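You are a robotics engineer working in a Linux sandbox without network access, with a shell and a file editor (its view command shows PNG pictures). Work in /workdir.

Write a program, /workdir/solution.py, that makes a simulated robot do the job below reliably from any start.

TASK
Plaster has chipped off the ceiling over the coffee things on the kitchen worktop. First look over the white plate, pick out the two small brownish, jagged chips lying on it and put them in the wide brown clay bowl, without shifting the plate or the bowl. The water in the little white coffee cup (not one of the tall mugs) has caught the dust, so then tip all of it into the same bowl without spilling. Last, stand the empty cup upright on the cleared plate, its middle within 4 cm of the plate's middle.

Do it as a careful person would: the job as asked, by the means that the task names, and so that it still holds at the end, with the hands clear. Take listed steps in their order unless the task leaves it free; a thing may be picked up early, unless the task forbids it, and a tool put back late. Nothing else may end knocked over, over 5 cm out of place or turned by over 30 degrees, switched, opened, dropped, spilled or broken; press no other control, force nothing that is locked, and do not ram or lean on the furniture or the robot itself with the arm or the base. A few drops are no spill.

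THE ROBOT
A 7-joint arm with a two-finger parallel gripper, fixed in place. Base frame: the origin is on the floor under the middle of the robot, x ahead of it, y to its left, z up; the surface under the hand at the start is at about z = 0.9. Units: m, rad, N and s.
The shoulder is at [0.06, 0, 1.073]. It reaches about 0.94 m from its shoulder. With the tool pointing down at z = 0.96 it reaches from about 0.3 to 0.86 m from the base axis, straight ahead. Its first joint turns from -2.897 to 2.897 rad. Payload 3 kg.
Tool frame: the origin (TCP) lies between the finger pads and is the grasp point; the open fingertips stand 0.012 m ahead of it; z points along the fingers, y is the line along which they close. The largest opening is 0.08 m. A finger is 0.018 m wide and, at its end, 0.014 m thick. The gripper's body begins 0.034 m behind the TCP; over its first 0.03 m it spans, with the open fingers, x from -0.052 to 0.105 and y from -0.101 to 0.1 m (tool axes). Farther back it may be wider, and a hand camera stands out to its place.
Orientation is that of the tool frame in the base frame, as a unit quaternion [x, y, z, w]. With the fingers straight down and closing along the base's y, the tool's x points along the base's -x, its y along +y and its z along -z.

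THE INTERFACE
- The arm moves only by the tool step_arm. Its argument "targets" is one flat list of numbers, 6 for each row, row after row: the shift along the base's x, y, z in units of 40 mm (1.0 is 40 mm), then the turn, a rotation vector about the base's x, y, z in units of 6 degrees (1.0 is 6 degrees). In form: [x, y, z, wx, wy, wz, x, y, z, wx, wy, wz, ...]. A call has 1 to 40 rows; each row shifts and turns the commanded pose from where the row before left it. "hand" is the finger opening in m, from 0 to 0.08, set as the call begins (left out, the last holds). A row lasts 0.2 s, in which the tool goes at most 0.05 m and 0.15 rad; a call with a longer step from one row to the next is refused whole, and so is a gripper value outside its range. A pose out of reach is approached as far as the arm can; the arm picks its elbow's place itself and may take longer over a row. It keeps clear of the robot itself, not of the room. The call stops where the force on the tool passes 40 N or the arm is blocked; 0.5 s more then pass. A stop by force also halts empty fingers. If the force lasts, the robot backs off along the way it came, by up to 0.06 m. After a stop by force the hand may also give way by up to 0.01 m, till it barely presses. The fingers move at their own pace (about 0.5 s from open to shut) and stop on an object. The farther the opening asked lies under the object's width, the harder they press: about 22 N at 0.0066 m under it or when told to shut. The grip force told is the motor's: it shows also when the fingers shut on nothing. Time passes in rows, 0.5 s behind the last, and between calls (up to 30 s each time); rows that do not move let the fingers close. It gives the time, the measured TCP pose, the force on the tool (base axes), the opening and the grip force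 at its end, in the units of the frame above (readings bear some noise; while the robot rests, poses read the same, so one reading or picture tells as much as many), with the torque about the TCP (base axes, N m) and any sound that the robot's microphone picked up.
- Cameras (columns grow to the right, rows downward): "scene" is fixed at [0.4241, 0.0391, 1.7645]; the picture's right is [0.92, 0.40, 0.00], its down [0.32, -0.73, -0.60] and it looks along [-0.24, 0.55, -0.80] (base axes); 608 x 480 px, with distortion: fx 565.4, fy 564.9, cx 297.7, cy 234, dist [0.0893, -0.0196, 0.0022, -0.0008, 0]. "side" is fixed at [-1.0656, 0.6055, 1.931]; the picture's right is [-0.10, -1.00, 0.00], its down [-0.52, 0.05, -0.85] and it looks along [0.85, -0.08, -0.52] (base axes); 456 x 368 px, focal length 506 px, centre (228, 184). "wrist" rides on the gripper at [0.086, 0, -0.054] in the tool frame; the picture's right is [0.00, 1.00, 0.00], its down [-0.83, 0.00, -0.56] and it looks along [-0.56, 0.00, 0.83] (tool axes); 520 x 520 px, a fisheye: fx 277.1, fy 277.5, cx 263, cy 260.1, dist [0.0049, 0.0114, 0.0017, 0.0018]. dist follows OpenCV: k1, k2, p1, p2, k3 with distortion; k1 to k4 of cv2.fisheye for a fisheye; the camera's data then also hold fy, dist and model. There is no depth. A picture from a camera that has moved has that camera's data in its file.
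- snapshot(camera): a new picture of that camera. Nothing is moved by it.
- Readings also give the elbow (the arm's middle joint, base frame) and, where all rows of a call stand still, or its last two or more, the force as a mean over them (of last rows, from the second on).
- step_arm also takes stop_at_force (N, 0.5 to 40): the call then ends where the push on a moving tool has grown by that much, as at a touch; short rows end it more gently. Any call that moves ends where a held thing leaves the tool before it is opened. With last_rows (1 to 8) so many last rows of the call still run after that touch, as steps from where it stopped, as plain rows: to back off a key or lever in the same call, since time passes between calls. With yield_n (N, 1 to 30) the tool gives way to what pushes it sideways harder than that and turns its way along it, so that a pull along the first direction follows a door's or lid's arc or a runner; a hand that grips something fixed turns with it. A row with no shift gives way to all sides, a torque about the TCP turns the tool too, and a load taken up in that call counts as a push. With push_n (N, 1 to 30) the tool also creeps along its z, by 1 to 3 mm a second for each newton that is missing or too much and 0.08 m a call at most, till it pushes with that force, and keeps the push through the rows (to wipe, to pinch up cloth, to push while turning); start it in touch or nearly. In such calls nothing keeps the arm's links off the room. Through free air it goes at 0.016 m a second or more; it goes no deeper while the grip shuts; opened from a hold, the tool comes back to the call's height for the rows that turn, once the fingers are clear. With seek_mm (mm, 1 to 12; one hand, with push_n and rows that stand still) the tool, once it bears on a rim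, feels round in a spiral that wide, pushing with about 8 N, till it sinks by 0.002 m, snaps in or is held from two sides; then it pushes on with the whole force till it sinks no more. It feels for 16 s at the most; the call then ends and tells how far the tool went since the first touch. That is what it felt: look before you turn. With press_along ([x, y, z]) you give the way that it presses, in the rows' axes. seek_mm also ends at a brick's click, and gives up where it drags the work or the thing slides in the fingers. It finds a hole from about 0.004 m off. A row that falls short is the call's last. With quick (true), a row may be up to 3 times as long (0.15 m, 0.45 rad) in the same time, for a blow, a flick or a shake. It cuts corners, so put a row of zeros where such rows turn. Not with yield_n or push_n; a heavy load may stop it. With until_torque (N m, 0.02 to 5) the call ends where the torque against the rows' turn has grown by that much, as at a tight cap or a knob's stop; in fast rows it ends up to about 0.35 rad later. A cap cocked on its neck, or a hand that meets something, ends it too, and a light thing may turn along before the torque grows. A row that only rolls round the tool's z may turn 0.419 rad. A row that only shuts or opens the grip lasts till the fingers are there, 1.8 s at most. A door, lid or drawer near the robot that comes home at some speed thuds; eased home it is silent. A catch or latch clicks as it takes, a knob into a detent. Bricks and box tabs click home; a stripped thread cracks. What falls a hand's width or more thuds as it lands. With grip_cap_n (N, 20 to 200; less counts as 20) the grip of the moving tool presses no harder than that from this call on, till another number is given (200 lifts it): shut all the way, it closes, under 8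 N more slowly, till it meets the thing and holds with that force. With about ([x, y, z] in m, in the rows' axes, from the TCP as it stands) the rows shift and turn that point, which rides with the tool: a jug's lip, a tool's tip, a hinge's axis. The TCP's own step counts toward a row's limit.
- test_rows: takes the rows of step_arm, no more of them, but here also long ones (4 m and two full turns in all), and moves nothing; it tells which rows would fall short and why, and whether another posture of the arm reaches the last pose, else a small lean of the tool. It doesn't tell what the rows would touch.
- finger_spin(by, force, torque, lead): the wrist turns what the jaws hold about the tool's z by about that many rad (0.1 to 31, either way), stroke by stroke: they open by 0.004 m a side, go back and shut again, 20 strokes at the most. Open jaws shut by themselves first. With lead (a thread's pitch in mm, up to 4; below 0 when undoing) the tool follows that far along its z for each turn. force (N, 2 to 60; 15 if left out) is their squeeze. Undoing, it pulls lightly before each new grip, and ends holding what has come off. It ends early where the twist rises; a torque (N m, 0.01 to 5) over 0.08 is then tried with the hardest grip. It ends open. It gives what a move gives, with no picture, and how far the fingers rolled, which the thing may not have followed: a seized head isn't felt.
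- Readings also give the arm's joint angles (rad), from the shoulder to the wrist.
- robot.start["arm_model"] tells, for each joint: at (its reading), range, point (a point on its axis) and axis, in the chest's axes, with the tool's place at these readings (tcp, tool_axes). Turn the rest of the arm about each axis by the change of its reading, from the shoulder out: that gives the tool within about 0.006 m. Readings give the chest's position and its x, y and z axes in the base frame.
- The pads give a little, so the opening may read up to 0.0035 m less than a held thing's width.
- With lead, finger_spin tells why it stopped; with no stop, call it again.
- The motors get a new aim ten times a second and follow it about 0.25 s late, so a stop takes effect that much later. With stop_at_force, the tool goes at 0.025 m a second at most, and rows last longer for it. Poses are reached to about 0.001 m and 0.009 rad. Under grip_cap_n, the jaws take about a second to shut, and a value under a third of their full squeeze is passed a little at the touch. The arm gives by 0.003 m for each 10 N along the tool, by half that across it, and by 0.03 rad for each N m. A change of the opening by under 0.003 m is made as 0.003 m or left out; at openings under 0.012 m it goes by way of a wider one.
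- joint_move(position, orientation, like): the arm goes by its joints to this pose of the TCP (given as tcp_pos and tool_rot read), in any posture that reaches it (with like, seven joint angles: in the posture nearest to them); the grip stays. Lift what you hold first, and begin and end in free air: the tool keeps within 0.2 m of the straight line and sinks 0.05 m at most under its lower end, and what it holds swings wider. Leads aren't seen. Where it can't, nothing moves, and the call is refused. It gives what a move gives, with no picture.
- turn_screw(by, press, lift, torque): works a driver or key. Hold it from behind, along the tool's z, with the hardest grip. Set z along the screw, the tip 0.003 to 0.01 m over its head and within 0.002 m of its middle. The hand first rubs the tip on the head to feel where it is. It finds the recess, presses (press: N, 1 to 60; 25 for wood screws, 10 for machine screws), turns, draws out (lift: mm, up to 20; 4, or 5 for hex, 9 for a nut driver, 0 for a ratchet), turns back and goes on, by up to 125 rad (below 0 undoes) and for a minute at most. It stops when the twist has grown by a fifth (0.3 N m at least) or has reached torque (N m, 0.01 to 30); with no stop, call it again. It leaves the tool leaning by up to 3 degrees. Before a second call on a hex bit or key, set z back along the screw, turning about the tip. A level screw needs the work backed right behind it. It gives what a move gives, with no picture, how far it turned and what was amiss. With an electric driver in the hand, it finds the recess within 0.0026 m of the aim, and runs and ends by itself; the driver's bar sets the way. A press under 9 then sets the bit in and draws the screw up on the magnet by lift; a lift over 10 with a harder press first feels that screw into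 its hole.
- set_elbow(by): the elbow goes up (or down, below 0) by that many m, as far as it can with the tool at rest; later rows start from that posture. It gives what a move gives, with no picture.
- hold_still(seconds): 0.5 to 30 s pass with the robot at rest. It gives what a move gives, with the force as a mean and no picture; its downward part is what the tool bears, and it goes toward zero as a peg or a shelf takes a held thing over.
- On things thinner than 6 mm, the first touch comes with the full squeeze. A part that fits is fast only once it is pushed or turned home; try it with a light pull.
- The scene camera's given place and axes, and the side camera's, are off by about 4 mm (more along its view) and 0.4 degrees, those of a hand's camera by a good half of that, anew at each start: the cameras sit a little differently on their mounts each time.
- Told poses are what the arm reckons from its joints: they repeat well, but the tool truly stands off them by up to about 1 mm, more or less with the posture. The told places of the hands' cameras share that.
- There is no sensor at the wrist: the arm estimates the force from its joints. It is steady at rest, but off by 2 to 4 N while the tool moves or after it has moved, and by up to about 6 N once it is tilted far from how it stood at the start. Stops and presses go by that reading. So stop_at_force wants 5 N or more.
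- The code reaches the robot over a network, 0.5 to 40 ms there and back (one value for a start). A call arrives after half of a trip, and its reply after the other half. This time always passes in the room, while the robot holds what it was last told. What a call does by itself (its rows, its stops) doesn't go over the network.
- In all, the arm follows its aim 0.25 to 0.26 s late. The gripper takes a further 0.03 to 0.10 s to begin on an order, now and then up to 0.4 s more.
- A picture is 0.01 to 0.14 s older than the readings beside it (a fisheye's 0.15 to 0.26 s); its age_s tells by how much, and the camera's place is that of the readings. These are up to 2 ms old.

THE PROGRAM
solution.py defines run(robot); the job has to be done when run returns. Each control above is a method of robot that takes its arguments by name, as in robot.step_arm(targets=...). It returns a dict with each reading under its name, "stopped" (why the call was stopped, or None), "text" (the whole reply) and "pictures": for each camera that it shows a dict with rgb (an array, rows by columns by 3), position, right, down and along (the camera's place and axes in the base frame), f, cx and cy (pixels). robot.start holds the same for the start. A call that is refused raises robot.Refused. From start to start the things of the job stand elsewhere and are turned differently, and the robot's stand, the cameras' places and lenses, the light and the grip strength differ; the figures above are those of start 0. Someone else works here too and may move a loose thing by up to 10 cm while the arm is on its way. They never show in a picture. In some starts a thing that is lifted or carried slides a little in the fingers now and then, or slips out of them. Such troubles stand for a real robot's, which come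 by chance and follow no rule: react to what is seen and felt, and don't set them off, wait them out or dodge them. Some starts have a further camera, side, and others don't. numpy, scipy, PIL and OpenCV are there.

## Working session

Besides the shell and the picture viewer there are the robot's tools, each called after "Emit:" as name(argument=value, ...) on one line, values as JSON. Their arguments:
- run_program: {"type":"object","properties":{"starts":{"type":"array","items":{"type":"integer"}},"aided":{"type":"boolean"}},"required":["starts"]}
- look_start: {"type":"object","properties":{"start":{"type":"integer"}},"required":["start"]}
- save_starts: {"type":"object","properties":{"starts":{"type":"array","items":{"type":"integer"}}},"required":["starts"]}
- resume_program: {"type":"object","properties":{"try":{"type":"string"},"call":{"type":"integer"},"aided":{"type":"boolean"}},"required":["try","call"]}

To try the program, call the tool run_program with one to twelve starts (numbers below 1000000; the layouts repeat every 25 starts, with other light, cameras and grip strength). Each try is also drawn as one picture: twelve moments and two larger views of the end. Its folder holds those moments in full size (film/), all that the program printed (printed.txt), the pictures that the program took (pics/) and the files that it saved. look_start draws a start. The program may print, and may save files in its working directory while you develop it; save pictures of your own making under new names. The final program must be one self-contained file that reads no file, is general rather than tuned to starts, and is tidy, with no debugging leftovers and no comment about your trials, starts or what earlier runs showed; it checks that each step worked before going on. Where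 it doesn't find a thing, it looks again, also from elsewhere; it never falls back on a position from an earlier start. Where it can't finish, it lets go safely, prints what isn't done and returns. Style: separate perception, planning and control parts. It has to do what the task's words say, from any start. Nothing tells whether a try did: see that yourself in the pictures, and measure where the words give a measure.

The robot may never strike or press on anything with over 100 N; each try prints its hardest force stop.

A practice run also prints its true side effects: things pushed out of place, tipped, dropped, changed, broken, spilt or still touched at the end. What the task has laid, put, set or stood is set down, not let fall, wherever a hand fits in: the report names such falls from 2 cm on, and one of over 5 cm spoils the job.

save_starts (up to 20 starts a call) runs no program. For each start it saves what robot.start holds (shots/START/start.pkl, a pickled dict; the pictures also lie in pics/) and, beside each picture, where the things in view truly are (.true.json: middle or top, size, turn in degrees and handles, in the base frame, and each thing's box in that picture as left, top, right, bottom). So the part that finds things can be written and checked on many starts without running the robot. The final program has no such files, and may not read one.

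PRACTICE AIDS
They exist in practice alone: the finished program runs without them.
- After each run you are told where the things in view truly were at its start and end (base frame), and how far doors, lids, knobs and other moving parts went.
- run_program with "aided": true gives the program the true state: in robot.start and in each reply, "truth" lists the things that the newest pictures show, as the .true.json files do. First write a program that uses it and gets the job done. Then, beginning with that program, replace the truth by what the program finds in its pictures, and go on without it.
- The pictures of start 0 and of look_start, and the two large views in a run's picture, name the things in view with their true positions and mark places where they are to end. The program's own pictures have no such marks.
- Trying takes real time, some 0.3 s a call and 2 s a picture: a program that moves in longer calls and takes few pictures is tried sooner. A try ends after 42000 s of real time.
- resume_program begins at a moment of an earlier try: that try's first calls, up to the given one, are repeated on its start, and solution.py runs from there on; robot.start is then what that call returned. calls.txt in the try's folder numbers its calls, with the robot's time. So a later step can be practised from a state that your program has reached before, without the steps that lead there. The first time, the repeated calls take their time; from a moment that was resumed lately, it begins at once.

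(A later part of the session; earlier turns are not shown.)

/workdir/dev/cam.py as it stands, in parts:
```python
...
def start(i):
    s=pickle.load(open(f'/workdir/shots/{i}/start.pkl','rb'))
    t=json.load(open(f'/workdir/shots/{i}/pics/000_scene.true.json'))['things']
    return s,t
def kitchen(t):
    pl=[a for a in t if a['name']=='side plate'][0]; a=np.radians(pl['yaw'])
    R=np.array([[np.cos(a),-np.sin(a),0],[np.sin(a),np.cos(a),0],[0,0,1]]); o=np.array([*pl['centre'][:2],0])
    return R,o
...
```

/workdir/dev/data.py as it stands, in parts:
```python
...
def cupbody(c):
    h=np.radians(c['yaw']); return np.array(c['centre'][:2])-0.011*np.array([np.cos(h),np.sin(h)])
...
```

```bash
cd /workdir; cat src/e_job.py src/f_debug.py; cat dev/build.sh; cat dev/p_common.py; cat dev/p5.py
```

```text
# ------------------------------------------------------------------- the job

CHIPS = 2


class Job:
    def __init__(self, robot):
        self.arm = Arm(robot)
        self.layout = Layout()
        self.fixed_cameras = [name for name in robot.start["pictures"] if name != "wrist"]
        self.plain = None
        self.lean = 0.0

    # Looking

    def lookouts(self):
        """Pictures from ever more places: the fixed cameras, then the hand camera from high up."""
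        for camera in self.fixed_cameras:
            yield self.arm.picture(camera)
        yield self.arm.picture()
        first = bearing(self.layout.place.get("plate", self.arm.pose.position))
        for turn in (0, -0.5, -1.0, 0.5):
            place = SHOULDER[:2] + 0.42 * heading(first + turn)
            self.arm.travel(hand_pose(at(place, WORKTOP + 0.33), first + turn + np.pi, 0.1), gently=True)
            yield self.arm.picture()

    def search(self, vessel):
        """Note the rough place of a vessel, anywhere in reach."""
        for picture in self.lookouts():
            for score, place in spot([picture], vessel, SHOULDER, 0.85):
                if score > vessel.least_score and 0.3 < apart(place, SHOULDER) < 0.9:
                    log('search', vessel.name, score, place)
                    self.layout.place[vessel.name] = place
                    return place
        raise Trouble(f"the {vessel.name} is nowhere to be seen")

    def sight(self, picture, vessel):
        """Measure a vessel near its last place in a close picture; tells whether it shows there."""
        rim = measure(picture, vessel, self.layout.place[vessel.name])
        if rim:
            self.layout.place[vessel.name] = rim[0]
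        return rim is not None

    def look_at(self, vessel, ahead, **options):
        """Bring the hand over a vessel until a picture shows it there; gives that picture."""
        for _ in range(5):
            aim = self.layout.place[vessel.name]
            lean = self.lean if self.arm.least_opening else 0.0
            poses = plan_over(aim, TRAVEL, self.arm.pose, self.layout.obstacles(without=("cup",)), ahead, lean)
            if not poses:
                raise Trouble(f"the {vessel.name} is out of reach")
            self.arm.travel(poses[0], **options)
            picture = self.arm.picture()
            if not self.sight(picture, vessel):
                self.search(vessel)
            elif apart(aim, self.layout.place[vessel.name]) < 0.025:
                return picture
        raise Trouble(f"the {vessel.name} doesn't show from close by")

    def survey(self):
        """Find the vessels, map what else stands around, and calibrate the hand camera on the plate."""
        views = []
        for pose in plan_survey(self.search(PLATE)):
            self.arm.move(pose)
            views.append(self.arm.picture())
        for vessel in (PLATE, BOWL, CUP):
            self.search(vessel)
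        for _ in range(3):
            pair = []
            for pose in plan_plate_views(self.layout.place["plate"]):
                self.arm.move(pose)
                pair.append(self.arm.picture())
            offset = camera_offset(pair, self.layout.place["plate"])
            if offset is not None:
                break
            self.search(PLATE)
        else:
            raise Trouble("the plate doesn't show from close by")
        log('offset', offset)
        self.arm.camera_offset = offset
        self.plain = plate_colour(pair[1], self.layout.place["plate"])
        self.layout.add_others(standing_things(views[-1], views[:-1], self.layout.place["plate"]))

    # The chips

    def chips_on_plate(self):
        picture = self.look_at(PLATE, 0.03)
        self.sight(picture, BOWL)
        return find_chips(picture, self.plain, self.layout.place["plate"], PLATE_RADIUS, WELL_FLOOR)

    def chips_in_bowl(self):
        picture = self.look_at(BOWL, 0.015)
        return find_chips(picture, self.plain, self.layout.place["bowl"], 0.07, BOWL_FLOOR)

    def pick_chip(self, chip, floor, attempt):
        """Pinch a chip with the fingertips on the surface it lies on; tells whether it is held."""
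        grasps = plan_chip_grasps(chip, floor, self.arm.pose, self.layout)
        if not grasps:
            raise Trouble("a chip lies out of reach")
        grasp, opening = grasps[min(3 * attempt, len(grasps) - 1)]
        log('chip', chip.centre, 'twist', np.degrees(yaw_and_lean(grasp)[0] - bearing(chip.centre)), 'open', opening, 'gap', clearance(grasp, self.layout.obstacles()))
        self.arm.travel(Pose(at(grasp.position, TRAVEL), grasp.rotation), hand=opening)
        self.arm.move(grasp.shifted(0.05 * UP))
        again = find_chips(self.arm.picture(), self.plain, chip.centre, 0.006, floor)
        log('again', [c.centre for c in again])
        if not again:
            return False
        self.arm.lower(grasp.shifted(-0.003 * UP), creep=0.009)
        if self.arm.pose.position[2] > grasp.position[2] + 0.012 or not self.arm.grip(0.002):
            self.arm.open(opening)
            return False
        self.arm.rise(gently=True)
        return True

    def lay_chip(self):
        """Lower the held chip into the bowl until the palm is just clear of the rim, and let go."""
        lying = self.chips_in_bowl()
        place = free_spot(self.layout.place["bowl"], lying)
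        goal = plan_over(place, BOWL_RIM - 0.029, self.arm.pose, self.layout.obstacles(without=("bowl",)))[0]
        self.arm.move(Pose(at(place, TRAVEL), goal.rotation))
        self.arm.move(goal.shifted(0.03 * UP), gently=True)
        self.arm.lower(goal)
        self.arm.open(0.03)

    def clear_plate(self):
        misses = 0
        for _ in range(10):
            chips = self.chips_on_plate()
            log('on plate', [c.centre for c in chips])
            if not chips:
                break
            try:
                if self.pick_chip(chips[0], WELL_FLOOR, misses):
                    self.lay_chip()
                    misses = 0
                else:
                    misses += 1
            except Slipped:
                log('slipped')
        found = self.chips_in_bowl()
        log('in bowl', [c.centre for c in found])

    # The cup

    def pick_cup(self):
        for attempt in range(5):
            picture = self.look_at(CUP, 0.05, hand=FULL_OPENING)
            cup = self.layout.place["cup"]
            self.layout.handle, margin = find_handle(picture, cup, CUP.rim)
            grasp = plan_cup_grasps(self.arm.pose, self.layout)[0]
            log('handle', np.degrees(self.layout.handle), margin, 'grasp', np.degrees(yaw_and_lean(grasp)), 'twist', np.degrees(yaw_and_lean(grasp)[0] - bearing(cup)), 'gap', clearance(grasp, self.layout.obstacles(without=('cup',))))
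            self.arm.travel(Pose(at(cup, TRAVEL), grasp.rotation))
            if not self.sight(self.arm.picture(), CUP) or apart(cup, self.layout.place["cup"]) > 0.006:
                continue
            if self.arm.lower(grasp):
                continue
            self.arm.picture()
            if self.arm.grip(0.05):
                self.lean = yaw_and_lean(grasp)[1]
                self.arm.picture()
                self.arm.rise(gently=True)
                self.arm.picture()
                return
            self.arm.open(FULL_OPENING)
        raise Trouble("the cup can't be gripped")

    def pour(self):
        plate, bowl = self.layout.place["plate"], self.layout.place["bowl"]
        paths = plan_pours(self.lean, self.layout)
        yaw = yaw_and_lean(paths[0][0])[0]
        self.arm.move(hand_pose(at(plate, TRAVEL), bearing(plate) + np.clip(yaw - bearing(bowl), np.pi / 2, 2 * np.pi), self.lean), gently=True)
        self.arm.move(Pose(at(paths[0][0].position, TRAVEL), paths[0][0].rotation), gently=True)
        self.sight(self.arm.picture(), BOWL)
        for path in plan_pours(self.lean, self.layout):
            ok = self.arm.can_follow(path)
            log('pour twist', np.degrees(yaw_and_lean(path[0])[0] - bearing(bowl)), ok, [round(p.position[2], 3) for p in path[::3]], min(clearance(p, self.layout.obstacles(without=('cup', 'bowl'))) for p in path))
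            if ok:
                break
        else:
            raise Trouble("the arm can't tip the cup over the bowl")
        self.arm.move(Pose(at(path[0].position, TRAVEL), path[0].rotation), gently=True)
        self.arm.move(path[0], gently=True)
        slow = [pose for a, b in zip(path, path[1:]) for pose in straight_path(a, b, 1, 0.034)]
        self.arm.follow(slow[:32]); self.arm.picture(); self.arm.picture('scene')
        self.arm.follow(slow[32:72]); self.arm.picture(); self.arm.picture('scene')
        self.arm.follow(slow[72:] + [path[-1]] * 15); self.arm.picture(); self.arm.picture('scene')
        self.arm.follow(path[::-1]); self.arm.picture()
        self.arm.rise(gently=True)

    def stand_cup(self):
        self.look_at(PLATE, 0.04)
        goal = plan_over(self.layout.place["plate"], WELL_FLOOR + CUP_HEIGHT - GRIP_DEPTH, self.arm.pose,
                         self.layout.obstacles(without=("cup",)), lean=self.lean)[0]
        self.arm.move(Pose(at(goal.position, TRAVEL), goal.rotation))
        self.arm.move(goal.shifted(0.035 * UP), gently=True)
        self.arm.lower(goal.shifted(-0.006 * UP), creep=0.012)
        self.arm.open(FULL_OPENING)
        self.arm.rise(gently=True)
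        self.layout.place["cup"] = self.layout.place["plate"]
        self.look_at(PLATE, 0.06)
        self.look_at(BOWL, 0.015)


def run(robot):
    job = Job(robot)
    try:
        job.survey()
        job.clear_plate()
        job.pick_cup()
        job.pour()
        job.stand_cup()
    except Trouble as trouble:
        print("Not done:", trouble)


def log(*values):
    with open("log.txt", "a") as file, np.printoptions(precision=4, suppress=True, linewidth=250):
        print(*values, file=file)
cd /workdir; cat src/[a-z]_*.py > dev/sol.py

def setup(robot):
    job = Job(robot); arm = job.arm
    job.search(PLATE); job.search(BOWL); job.search(CUP)
    arm.move(plan_survey(job.layout.place['plate'])[-1])
    pair = []
    for pose in plan_plate_views(job.layout.place["plate"]):
        arm.move(pose); pair.append(arm.picture())
    arm.camera_offset = camera_offset(pair, job.layout.place["plate"])
    job.sight(arm.picture(), PLATE)
    job.plain = plate_colour(pair[1], job.layout.place["plate"])
    return job, arm

def note(*values):
    with open("note.txt", "a") as file, np.printoptions(precision=4, suppress=True, linewidth=250):
        print(*values, file=file)

def touch(arm, xy, yaw, opening, top=0.936):
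    arm.follow([Pose(at(arm.pose.position, max(top, arm.pose.position[2])), arm.pose.rotation)])
    arm.move(hand_pose(at(xy, top), yaw), hand=opening)
    arm.follow([hand_pose(at(xy, z), yaw) for z in [0.932, *np.arange(0.928, 0.914, -0.001)]], stop_at_force=5)
    return arm.pose.position[2]

def long_axis(chip):
    a = np.radians(np.arange(0, 180, 5)); return a[np.argmin([np.ptp(chip.outline @ heading(x + np.pi / 2)) for x in a])]

def trials(robot, count, close, shift=0.0):
    job, arm = setup(robot); plate = job.layout.place['plate']; rng = np.random.default_rng(1)
    for trial in range(count):
        arm.travel(hand_pose(at(plate + [0.03, 0], TRAVEL), np.pi))
        pic = arm.picture()
        chips = sorted(find_chips(pic, job.plain, plate, 0.09, WELL_FLOOR), key=lambda c: pic.sample(at(c.centre, 0.91)[None, None])[LIGHT][0, 0])
        dark = trial % 3 != 2
        chip = chips[0] if dark else chips[-1]
        yaw = np.pi + wrap(2 * long_axis(chip)) / 2 + (0.25 if trial == 0 else 0)
        width = np.ptp(chip.outline @ heading(yaw + np.pi / 2))
        centre = chip.centre + shift * heading(yaw)
        arm.move(hand_pose(at(centre, 0.935), yaw), hand=0.024)
        arm.lower(hand_pose(at(centre, 0.916), yaw), creep=0.009)
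        z = arm.pose.position[2]
        out = close(arm, width)
        stop = arm.follow([arm.pose.shifted(0.004 * k * UP) for k in (1, 2, 3, 4, 5)] + [arm.pose.shifted(0.02 * UP)] * 3)
        note(trial, 'dark' if dark else 'tan', (chip.centre - plate) * 1000, round(np.degrees(yaw)), f'vis {width:.4f} z {z:.4f}', out, 'lifted', arm.opening, arm.reading['gripper_force'])
        if arm.opening > 0.002:
            back = plate + np.array([0.022, 0.012]) * (1 if dark else -1)
            arm.move(hand_pose(at(back, 0.94), np.pi)); arm.move(hand_pose(at(back, 0.926), np.pi))
        arm.open(0.024)

def why(arm):
    s = arm.reading['stopped'] or ''
    return 'F' if 'passed' in s else 'L' if 'left' in s else ''

def state(arm):
    return f"{arm.opening*1000:.1f},{arm.reading['gripper_force']},z{arm.pose.position[2]:.4f},F{arm.reading['contact_force'][2]}{why(arm)}"

def direct(arm, width):
    arm.follow([arm.pose] * 5, hand=0.0, grip_cap_n=20); a = state(arm)
    arm.follow([arm.pose.shifted(0.004 * k * UP) for k in (1, 2, 3)]); b = state(arm)
    if arm.opening > 0.01:
        arm.follow([arm.pose] * 5, hand=0.0, grip_cap_n=200); b += ' full ' + state(arm)
    return a + ' up ' + b

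def run(robot):
    trials(robot, 9, direct, 0.003)
```

```bash
cd /workdir; cp dev/sol.py solution.py; mkdir -p old; cp -r src old/src_v1; cat dev/data.py dev/lg.sh; sed -n 1,60p dev/cam.py; ls runs/008_start200 runs/008_start200/pics | head -70 | tr '\n' ' '; cat shots/0/pics/*scene.true.json | head -c 1200
```

```text
import json, glob, os, numpy as np
from cam import *
RUNS=sorted(glob.glob('/workdir/runs/007_start*'))
def run(d):
    log=json.load(open(d+'/log.json')); fs=sorted(f[:-5] for f in glob.glob(d+'/pics/*.json') if not os.path.basename(f).startswith('000') and 'true' not in f)
    assert len(fs)==len(log)
    out={}
    for f,l in zip(fs,log):
        p=load(f); p['truth']=l['truth']; p['width']=l['width']; out[l['tag']]=p
    for f in glob.glob(d+'/pics/000_*.png'): out['start_'+os.path.basename(f)[4:-4]]=load(f[:-4])
    return out
def cupbody(c):
    h=np.radians(c['yaw']); return np.array(c['centre'][:2])-0.011*np.array([np.cos(h),np.sin(h)])
def toolpose(p):
    """tool pose reconstructed from a wrist picture's camera data"""
    from scipy.spatial.transform import Rotation as Rot
    import sol as S
    a=np.radians(34.25); C=np.array([[0,1,0],[-np.cos(a),0,-np.sin(a)],[-np.sin(a),0,np.cos(a)]])
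    R=Rot.from_matrix(axes(p).T@C)
    return S.Pose(np.array(p['position'])-R.apply([0.0855,0,-0.0553]),R)
def wp(p,width=None,offset=np.zeros(3)):
    import sol as S
    return S.Picture(p,toolpose(p),p.get('width',0.08) if width is None else width,offset)
# compact log view: lg.sh RUN_DIR
sed -e 's/ q \[[^]]*\]//; s/ el \[[^]]*\]//; s/stopped in row \([0-9]*\): the force on the tool changed.*/TOUCH r\1/; s/stopped in row \([0-9]*\): the force on the tool passed.*/FORCE r\1/; s/array//g; s/np.float64//g; s/\([0-9]\.[0-9]\{4\}\)[0-9]*/\1/g' $1/log.txt | cut -c1-200
import numpy as np, cv2, pickle, json
def axes(p): return np.array([p['right'],p['down'],p['along']],float)
def project(p,P):
    P=np.asarray(P,float); c=(P-np.asarray(p['position']))@axes(p).T
    x,y,z=c[...,0],c[...,1],c[...,2]; d=p.get('dist'); fy=p.get('fy',p['f'])
    if p.get('model')=='fisheye':
        r=np.hypot(x,y)+1e-12; t=np.arctan2(r,z); t2=t*t
        s=t*(1+t2*(d[0]+t2*(d[1]+t2*(d[2]+t2*d[3]))))/r; u,v=x*s,y*s
    else:
        u,v=x/z,y/z
        if d is not None:
            r2=u*u+v*v; k=1+r2*(d[0]+r2*(d[1]+r2*d[4]))
            u,v=u*k+2*d[2]*u*v+d[3]*(r2+2*u*u), v*k+d[2]*(r2+2*v*v)+2*d[3]*u*v
    return np.stack([p['f']*u+p['cx'],fy*v+p['cy']],-1)
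def ray(p,uv):
    K=np.array([[p['f'],0,p['cx']],[0,p.get('fy',p['f']),p['cy']],[0,0,1]]); uv=np.asarray(uv,float).reshape(-1,1,2)
    if p.get('model')=='fisheye': n=cv2.fisheye.undistortPoints(uv,K,np.array(p['dist'],float))
    else: n=cv2.undistortPoints(uv,K,np.array(p.get('dist',[0,0,0,0,0]),float))
    d=np.c_[n.reshape(-1,2),np.ones(len(n))]@axes(p); return d/np.linalg.norm(d,axis=1,keepdims=True)
def start(i):
    s=pickle.load(open(f'/workdir/shots/{i}/start.pkl','rb'))
    t=json.load(open(f'/workdir/shots/{i}/pics/000_scene.true.json'))['things']
    return s,t
def kitchen(t):
    pl=[a for a in t if a['name']=='side plate'][0]; a=np.radians(pl['yaw'])
    R=np.array([[np.cos(a),-np.sin(a),0],[np.sin(a),np.cos(a),0],[0,0,1]]); o=np.array([*pl['centre'][:2],0])
    return R,o
def ortho(p,z,x0,x1,y0,y1,res,R=np.eye(3),o=np.zeros(3)):
    X,Y=np.meshgrid(np.arange(x0,x1,res),np.arange(y1,y0,-res))
    uv=project(p,np.stack([X,Y,np.full_like(X,z)],-1)@R.T+o).astype(np.float32)
    return cv2.remap(p['rgb'],uv[...,0],uv[...,1],cv2.INTER_CUBIC)
def load(path):
    p=json.load(open(path+'.json')); p['rgb']=cv2.imread(path+'.png')[...,::-1].copy(); return p
runs/008_start200: calls.txt film film.png log.txt pics printed.txt solution.py  runs/008_start200/pics: 000_scene.json 000_scene.png 000_side.json 000_side.png 000_wrist.json 000_wrist.png 001_scene.json 001_scene.png 003_wrist.json 003_wrist.png 006_wrist.json 006_wrist.png 008_wrist.json 008_wrist.png 010_wrist.json 010_wrist.png 012_wrist.json 012_wrist.png 013_scene.json 013_scene.png 014_scene.json 014_scene.png 015_scene.json 015_scene.png 018_wrist.json 018_wrist.png 021_wrist.json 021_wrist.png 024_wrist.json 024_wrist.png 027_wrist.json 027_wrist.png 034_wrist.json 034_wrist.png 042_wrist.json 042_wrist.png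 046_wrist.json 046_wrist.png 053_wrist.json 053_wrist.png 057_wrist.json 057_wrist.png 065_wrist.json 065_wrist.png 068_wrist.json 068_wrist.png 076_wrist.json 076_wrist.png 080_wrist.json 080_wrist.png 091_wrist.json 091_wrist.png 094_wrist.json 094_wrist.png 102_wrist.json 102_wrist.png 106_wrist.json 106_wrist.png 113_wrist.json 113_wrist.png {"time_s": 0.0, "things": [{"name": "plaster flake", "centre": [0.179, 0.511, 0.91], "size": [0.031, 0.018, 0.007], "yaw": 0.0, "tilt": 14, "foot_top_z": [0.903, 0.918], "box": [268, 283, 281, 289]}, {"name": "clay bowl", "centre": [0.481, 0.532, 0.931], "size": [0.2, 0.19, 0.061], "yaw": 97.0, "tilt": 0, "foot_top_z": [0.9, 0.961], "box": [389, 270, 520, 387]}, {"name": "plaster flake", "centre": [0.24, 0.55, 0.91], "size": [0.031, 0.016, 0.007], "yaw": 1.0, "tilt": 15, "foot_top_z": [0.902, 0.917], "box": [311, 275, 322, 283]}, {"name": "coffee cup", "centre": [0.254, 0.681, 0.926], "size": [0.081, 0.059, 0.052], "yaw": 84.0, "tilt": 0, "foot_top_z": [0.9, 0.952], "box": [330, 203, 364, 241]}, {"name": "side plate", "centre": [0.21, 0.53, 0.908], "size": [0.19, 0.19, 0.017], "yaw": 0.0, "tilt": 0, "foot_top_z": [0.9, 0.917], "box": [240, 236, 349, 329]}, {"name": "cleaning cloth", "centre": [-0.14, 0.579, 0.905], "corners": [[-0.097, 0.636, 0.905], [-0.196, 0.623, 0.907], [-0.184, 0.525, 0.903], [-0.085, 0.538, 0.903]], "top_z": 0.921, "own_corners": [[-0.184, 0.525, 0.903], [-0.179, 0.523, 0.905], [-0.177, 0.524, 0.906], [-0.182, 0.527, 0.909]], "lies_open": 0.27, "box": [105, 1
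```

View /workdir/runs/008_start200/pics/012_wrist.png

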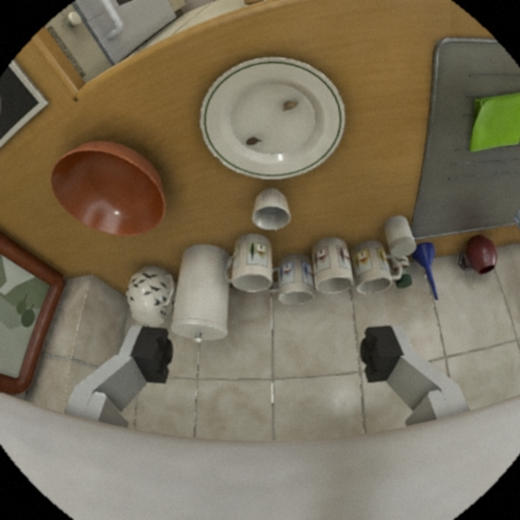

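```bash
cd /workdir/dev; cat > t5.py <<'E'
from cam import *
from data import cupbody
import collections
for i in range(25):
    s,t=start(i); R,o=kitchen(t); k=lambda p:((np.array([p[0],p[1],0])-o)@R)[:2]
    g=lambda n:[a for a in t if a['name']==n]
    ch=[(int(k(a['centre'])[0]*1000),int((a['yaw']-g('side plate')[0]['yaw'])%180)) for a in g('plaster flake')]
    cup=k(cupbody(g('coffee cup')[0])) if g('coffee cup') else None; b=k(g('clay bowl')[0]['centre']) if g('clay bowl') else None
    print(i,sorted(ch),'cup',None if cup is None else cup.round(2),'bowl',None if b is None else b.round(2),'sh',k([0.06,0]).round(2))
E
python3 t5.py
```

```text
0 [(-31, 0), (30, 1)] cup [0.04 0.14] bowl [0.27 0.  ] sh [-0.15 -0.53]
1 [(-31, 0), (30, 1)] cup [-0.16 -0.06] bowl [ 0.26 -0.01] sh [-0.1  -0.58]
2 [(-31, 0), (29, 1)] cup [-0.1   0.19] bowl [0.29 0.02] sh [-0.2  -0.53]
3 [(-31, 0), (29, 1)] cup [-0.19  0.17] bowl [0.28 0.01] sh [-0.2  -0.53]
4 [(-31, 0), (29, 1)] cup [-0.18 -0.01] bowl [ 0.23 -0.04] sh [-0.2  -0.48]
5 [(-31, 0), (29, 1)] cup [-0.09  0.15] bowl [0.29 0.05] sh [-0.2  -0.53]
6 [(-31, 0), (30, 1)] cup [-0.17 -0.07] bowl [0.28 0.04] sh [-0.1  -0.58]
7 [(-31, 0), (30, 1)] cup [-0.18 -0.12] bowl [ 0.22 -0.06] sh [-0.15 -0.53]
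8 [(-31, 0), (29, 1)] cup [-0.08  0.17] bowl [ 0.29 -0.04] sh [-0.2  -0.58]
9 [(-31, 0), (30, 1)] cup [-0.03  0.17] bowl [ 0.24 -0.06] sh [-0.15 -0.58]
10 [(-31, 0), (29, 1)] cup [-0.19  0.13] bowl [0.27 0.01] sh [-0.2  -0.53]
11 [(-31, 0), (29, 1)] cup [-0.19 -0.09] bowl [ 0.23 -0.01] sh [-0.2  -0.58]
12 [(-31, 0), (30, 1)] cup [-0.19  0.02] bowl [0.25 0.09] sh [-0.15 -0.53]
13 [(-31, 0), (30, 1)] cup [-0.17  0.11] bowl [0.28 0.02] sh [-0.15 -0.48]
14 [(-31, 0), (30, 1)] cup [-0.18 -0.07] bowl [ 0.26 -0.06] sh [-0.15 -0.53]
15 [(-30, 0), (30, 1)] cup [-0.17 -0.04] bowl [0.26 0.04] sh [-0.12 -0.49]
16 [(-31, 0), (30, 1)] cup [-0.17 -0.01] bowl [0.24 0.08] sh [-0.15 -0.58]
17 [(-31, 0), (30, 1)] cup [-0.17  0.06] bowl [0.24 0.03] sh [-0.1  -0.53]
18 [(-31, 0), (29, 1)] cup [-0.18  0.16] bowl [ 0.23 -0.02] sh [-0.2  -0.53]
19 [(-31, 0), (29, 1)] cup [-0.2 -0.1] bowl [ 0.27 -0.03] sh [-0.2  -0.48]
20 [(-31, 0), (30, 1)] cup [-0.15 -0.02] bowl [0.28 0.04] sh [-0.15 -0.48]
21 [(-31, 0), (30, 1)] cup [-0.18  0.18] bowl [0.26 0.01] sh [-0.15 -0.48]
22 [(-31, 0), (29, 1)] cup [-0.17  0.16] bowl [ 0.26 -0.  ] sh [-0.2  -0.58]
23 [(-31, 0), (29, 1)] cup [-0.18  0.07] bowl [ 0.29 -0.  ] sh [-0.12 -0.44]
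24 [(-30, 0), (29, 1)] cup [-0.14 -0.1 ] bowl [0.27 0.06] sh [-0.22 -0.54]
```

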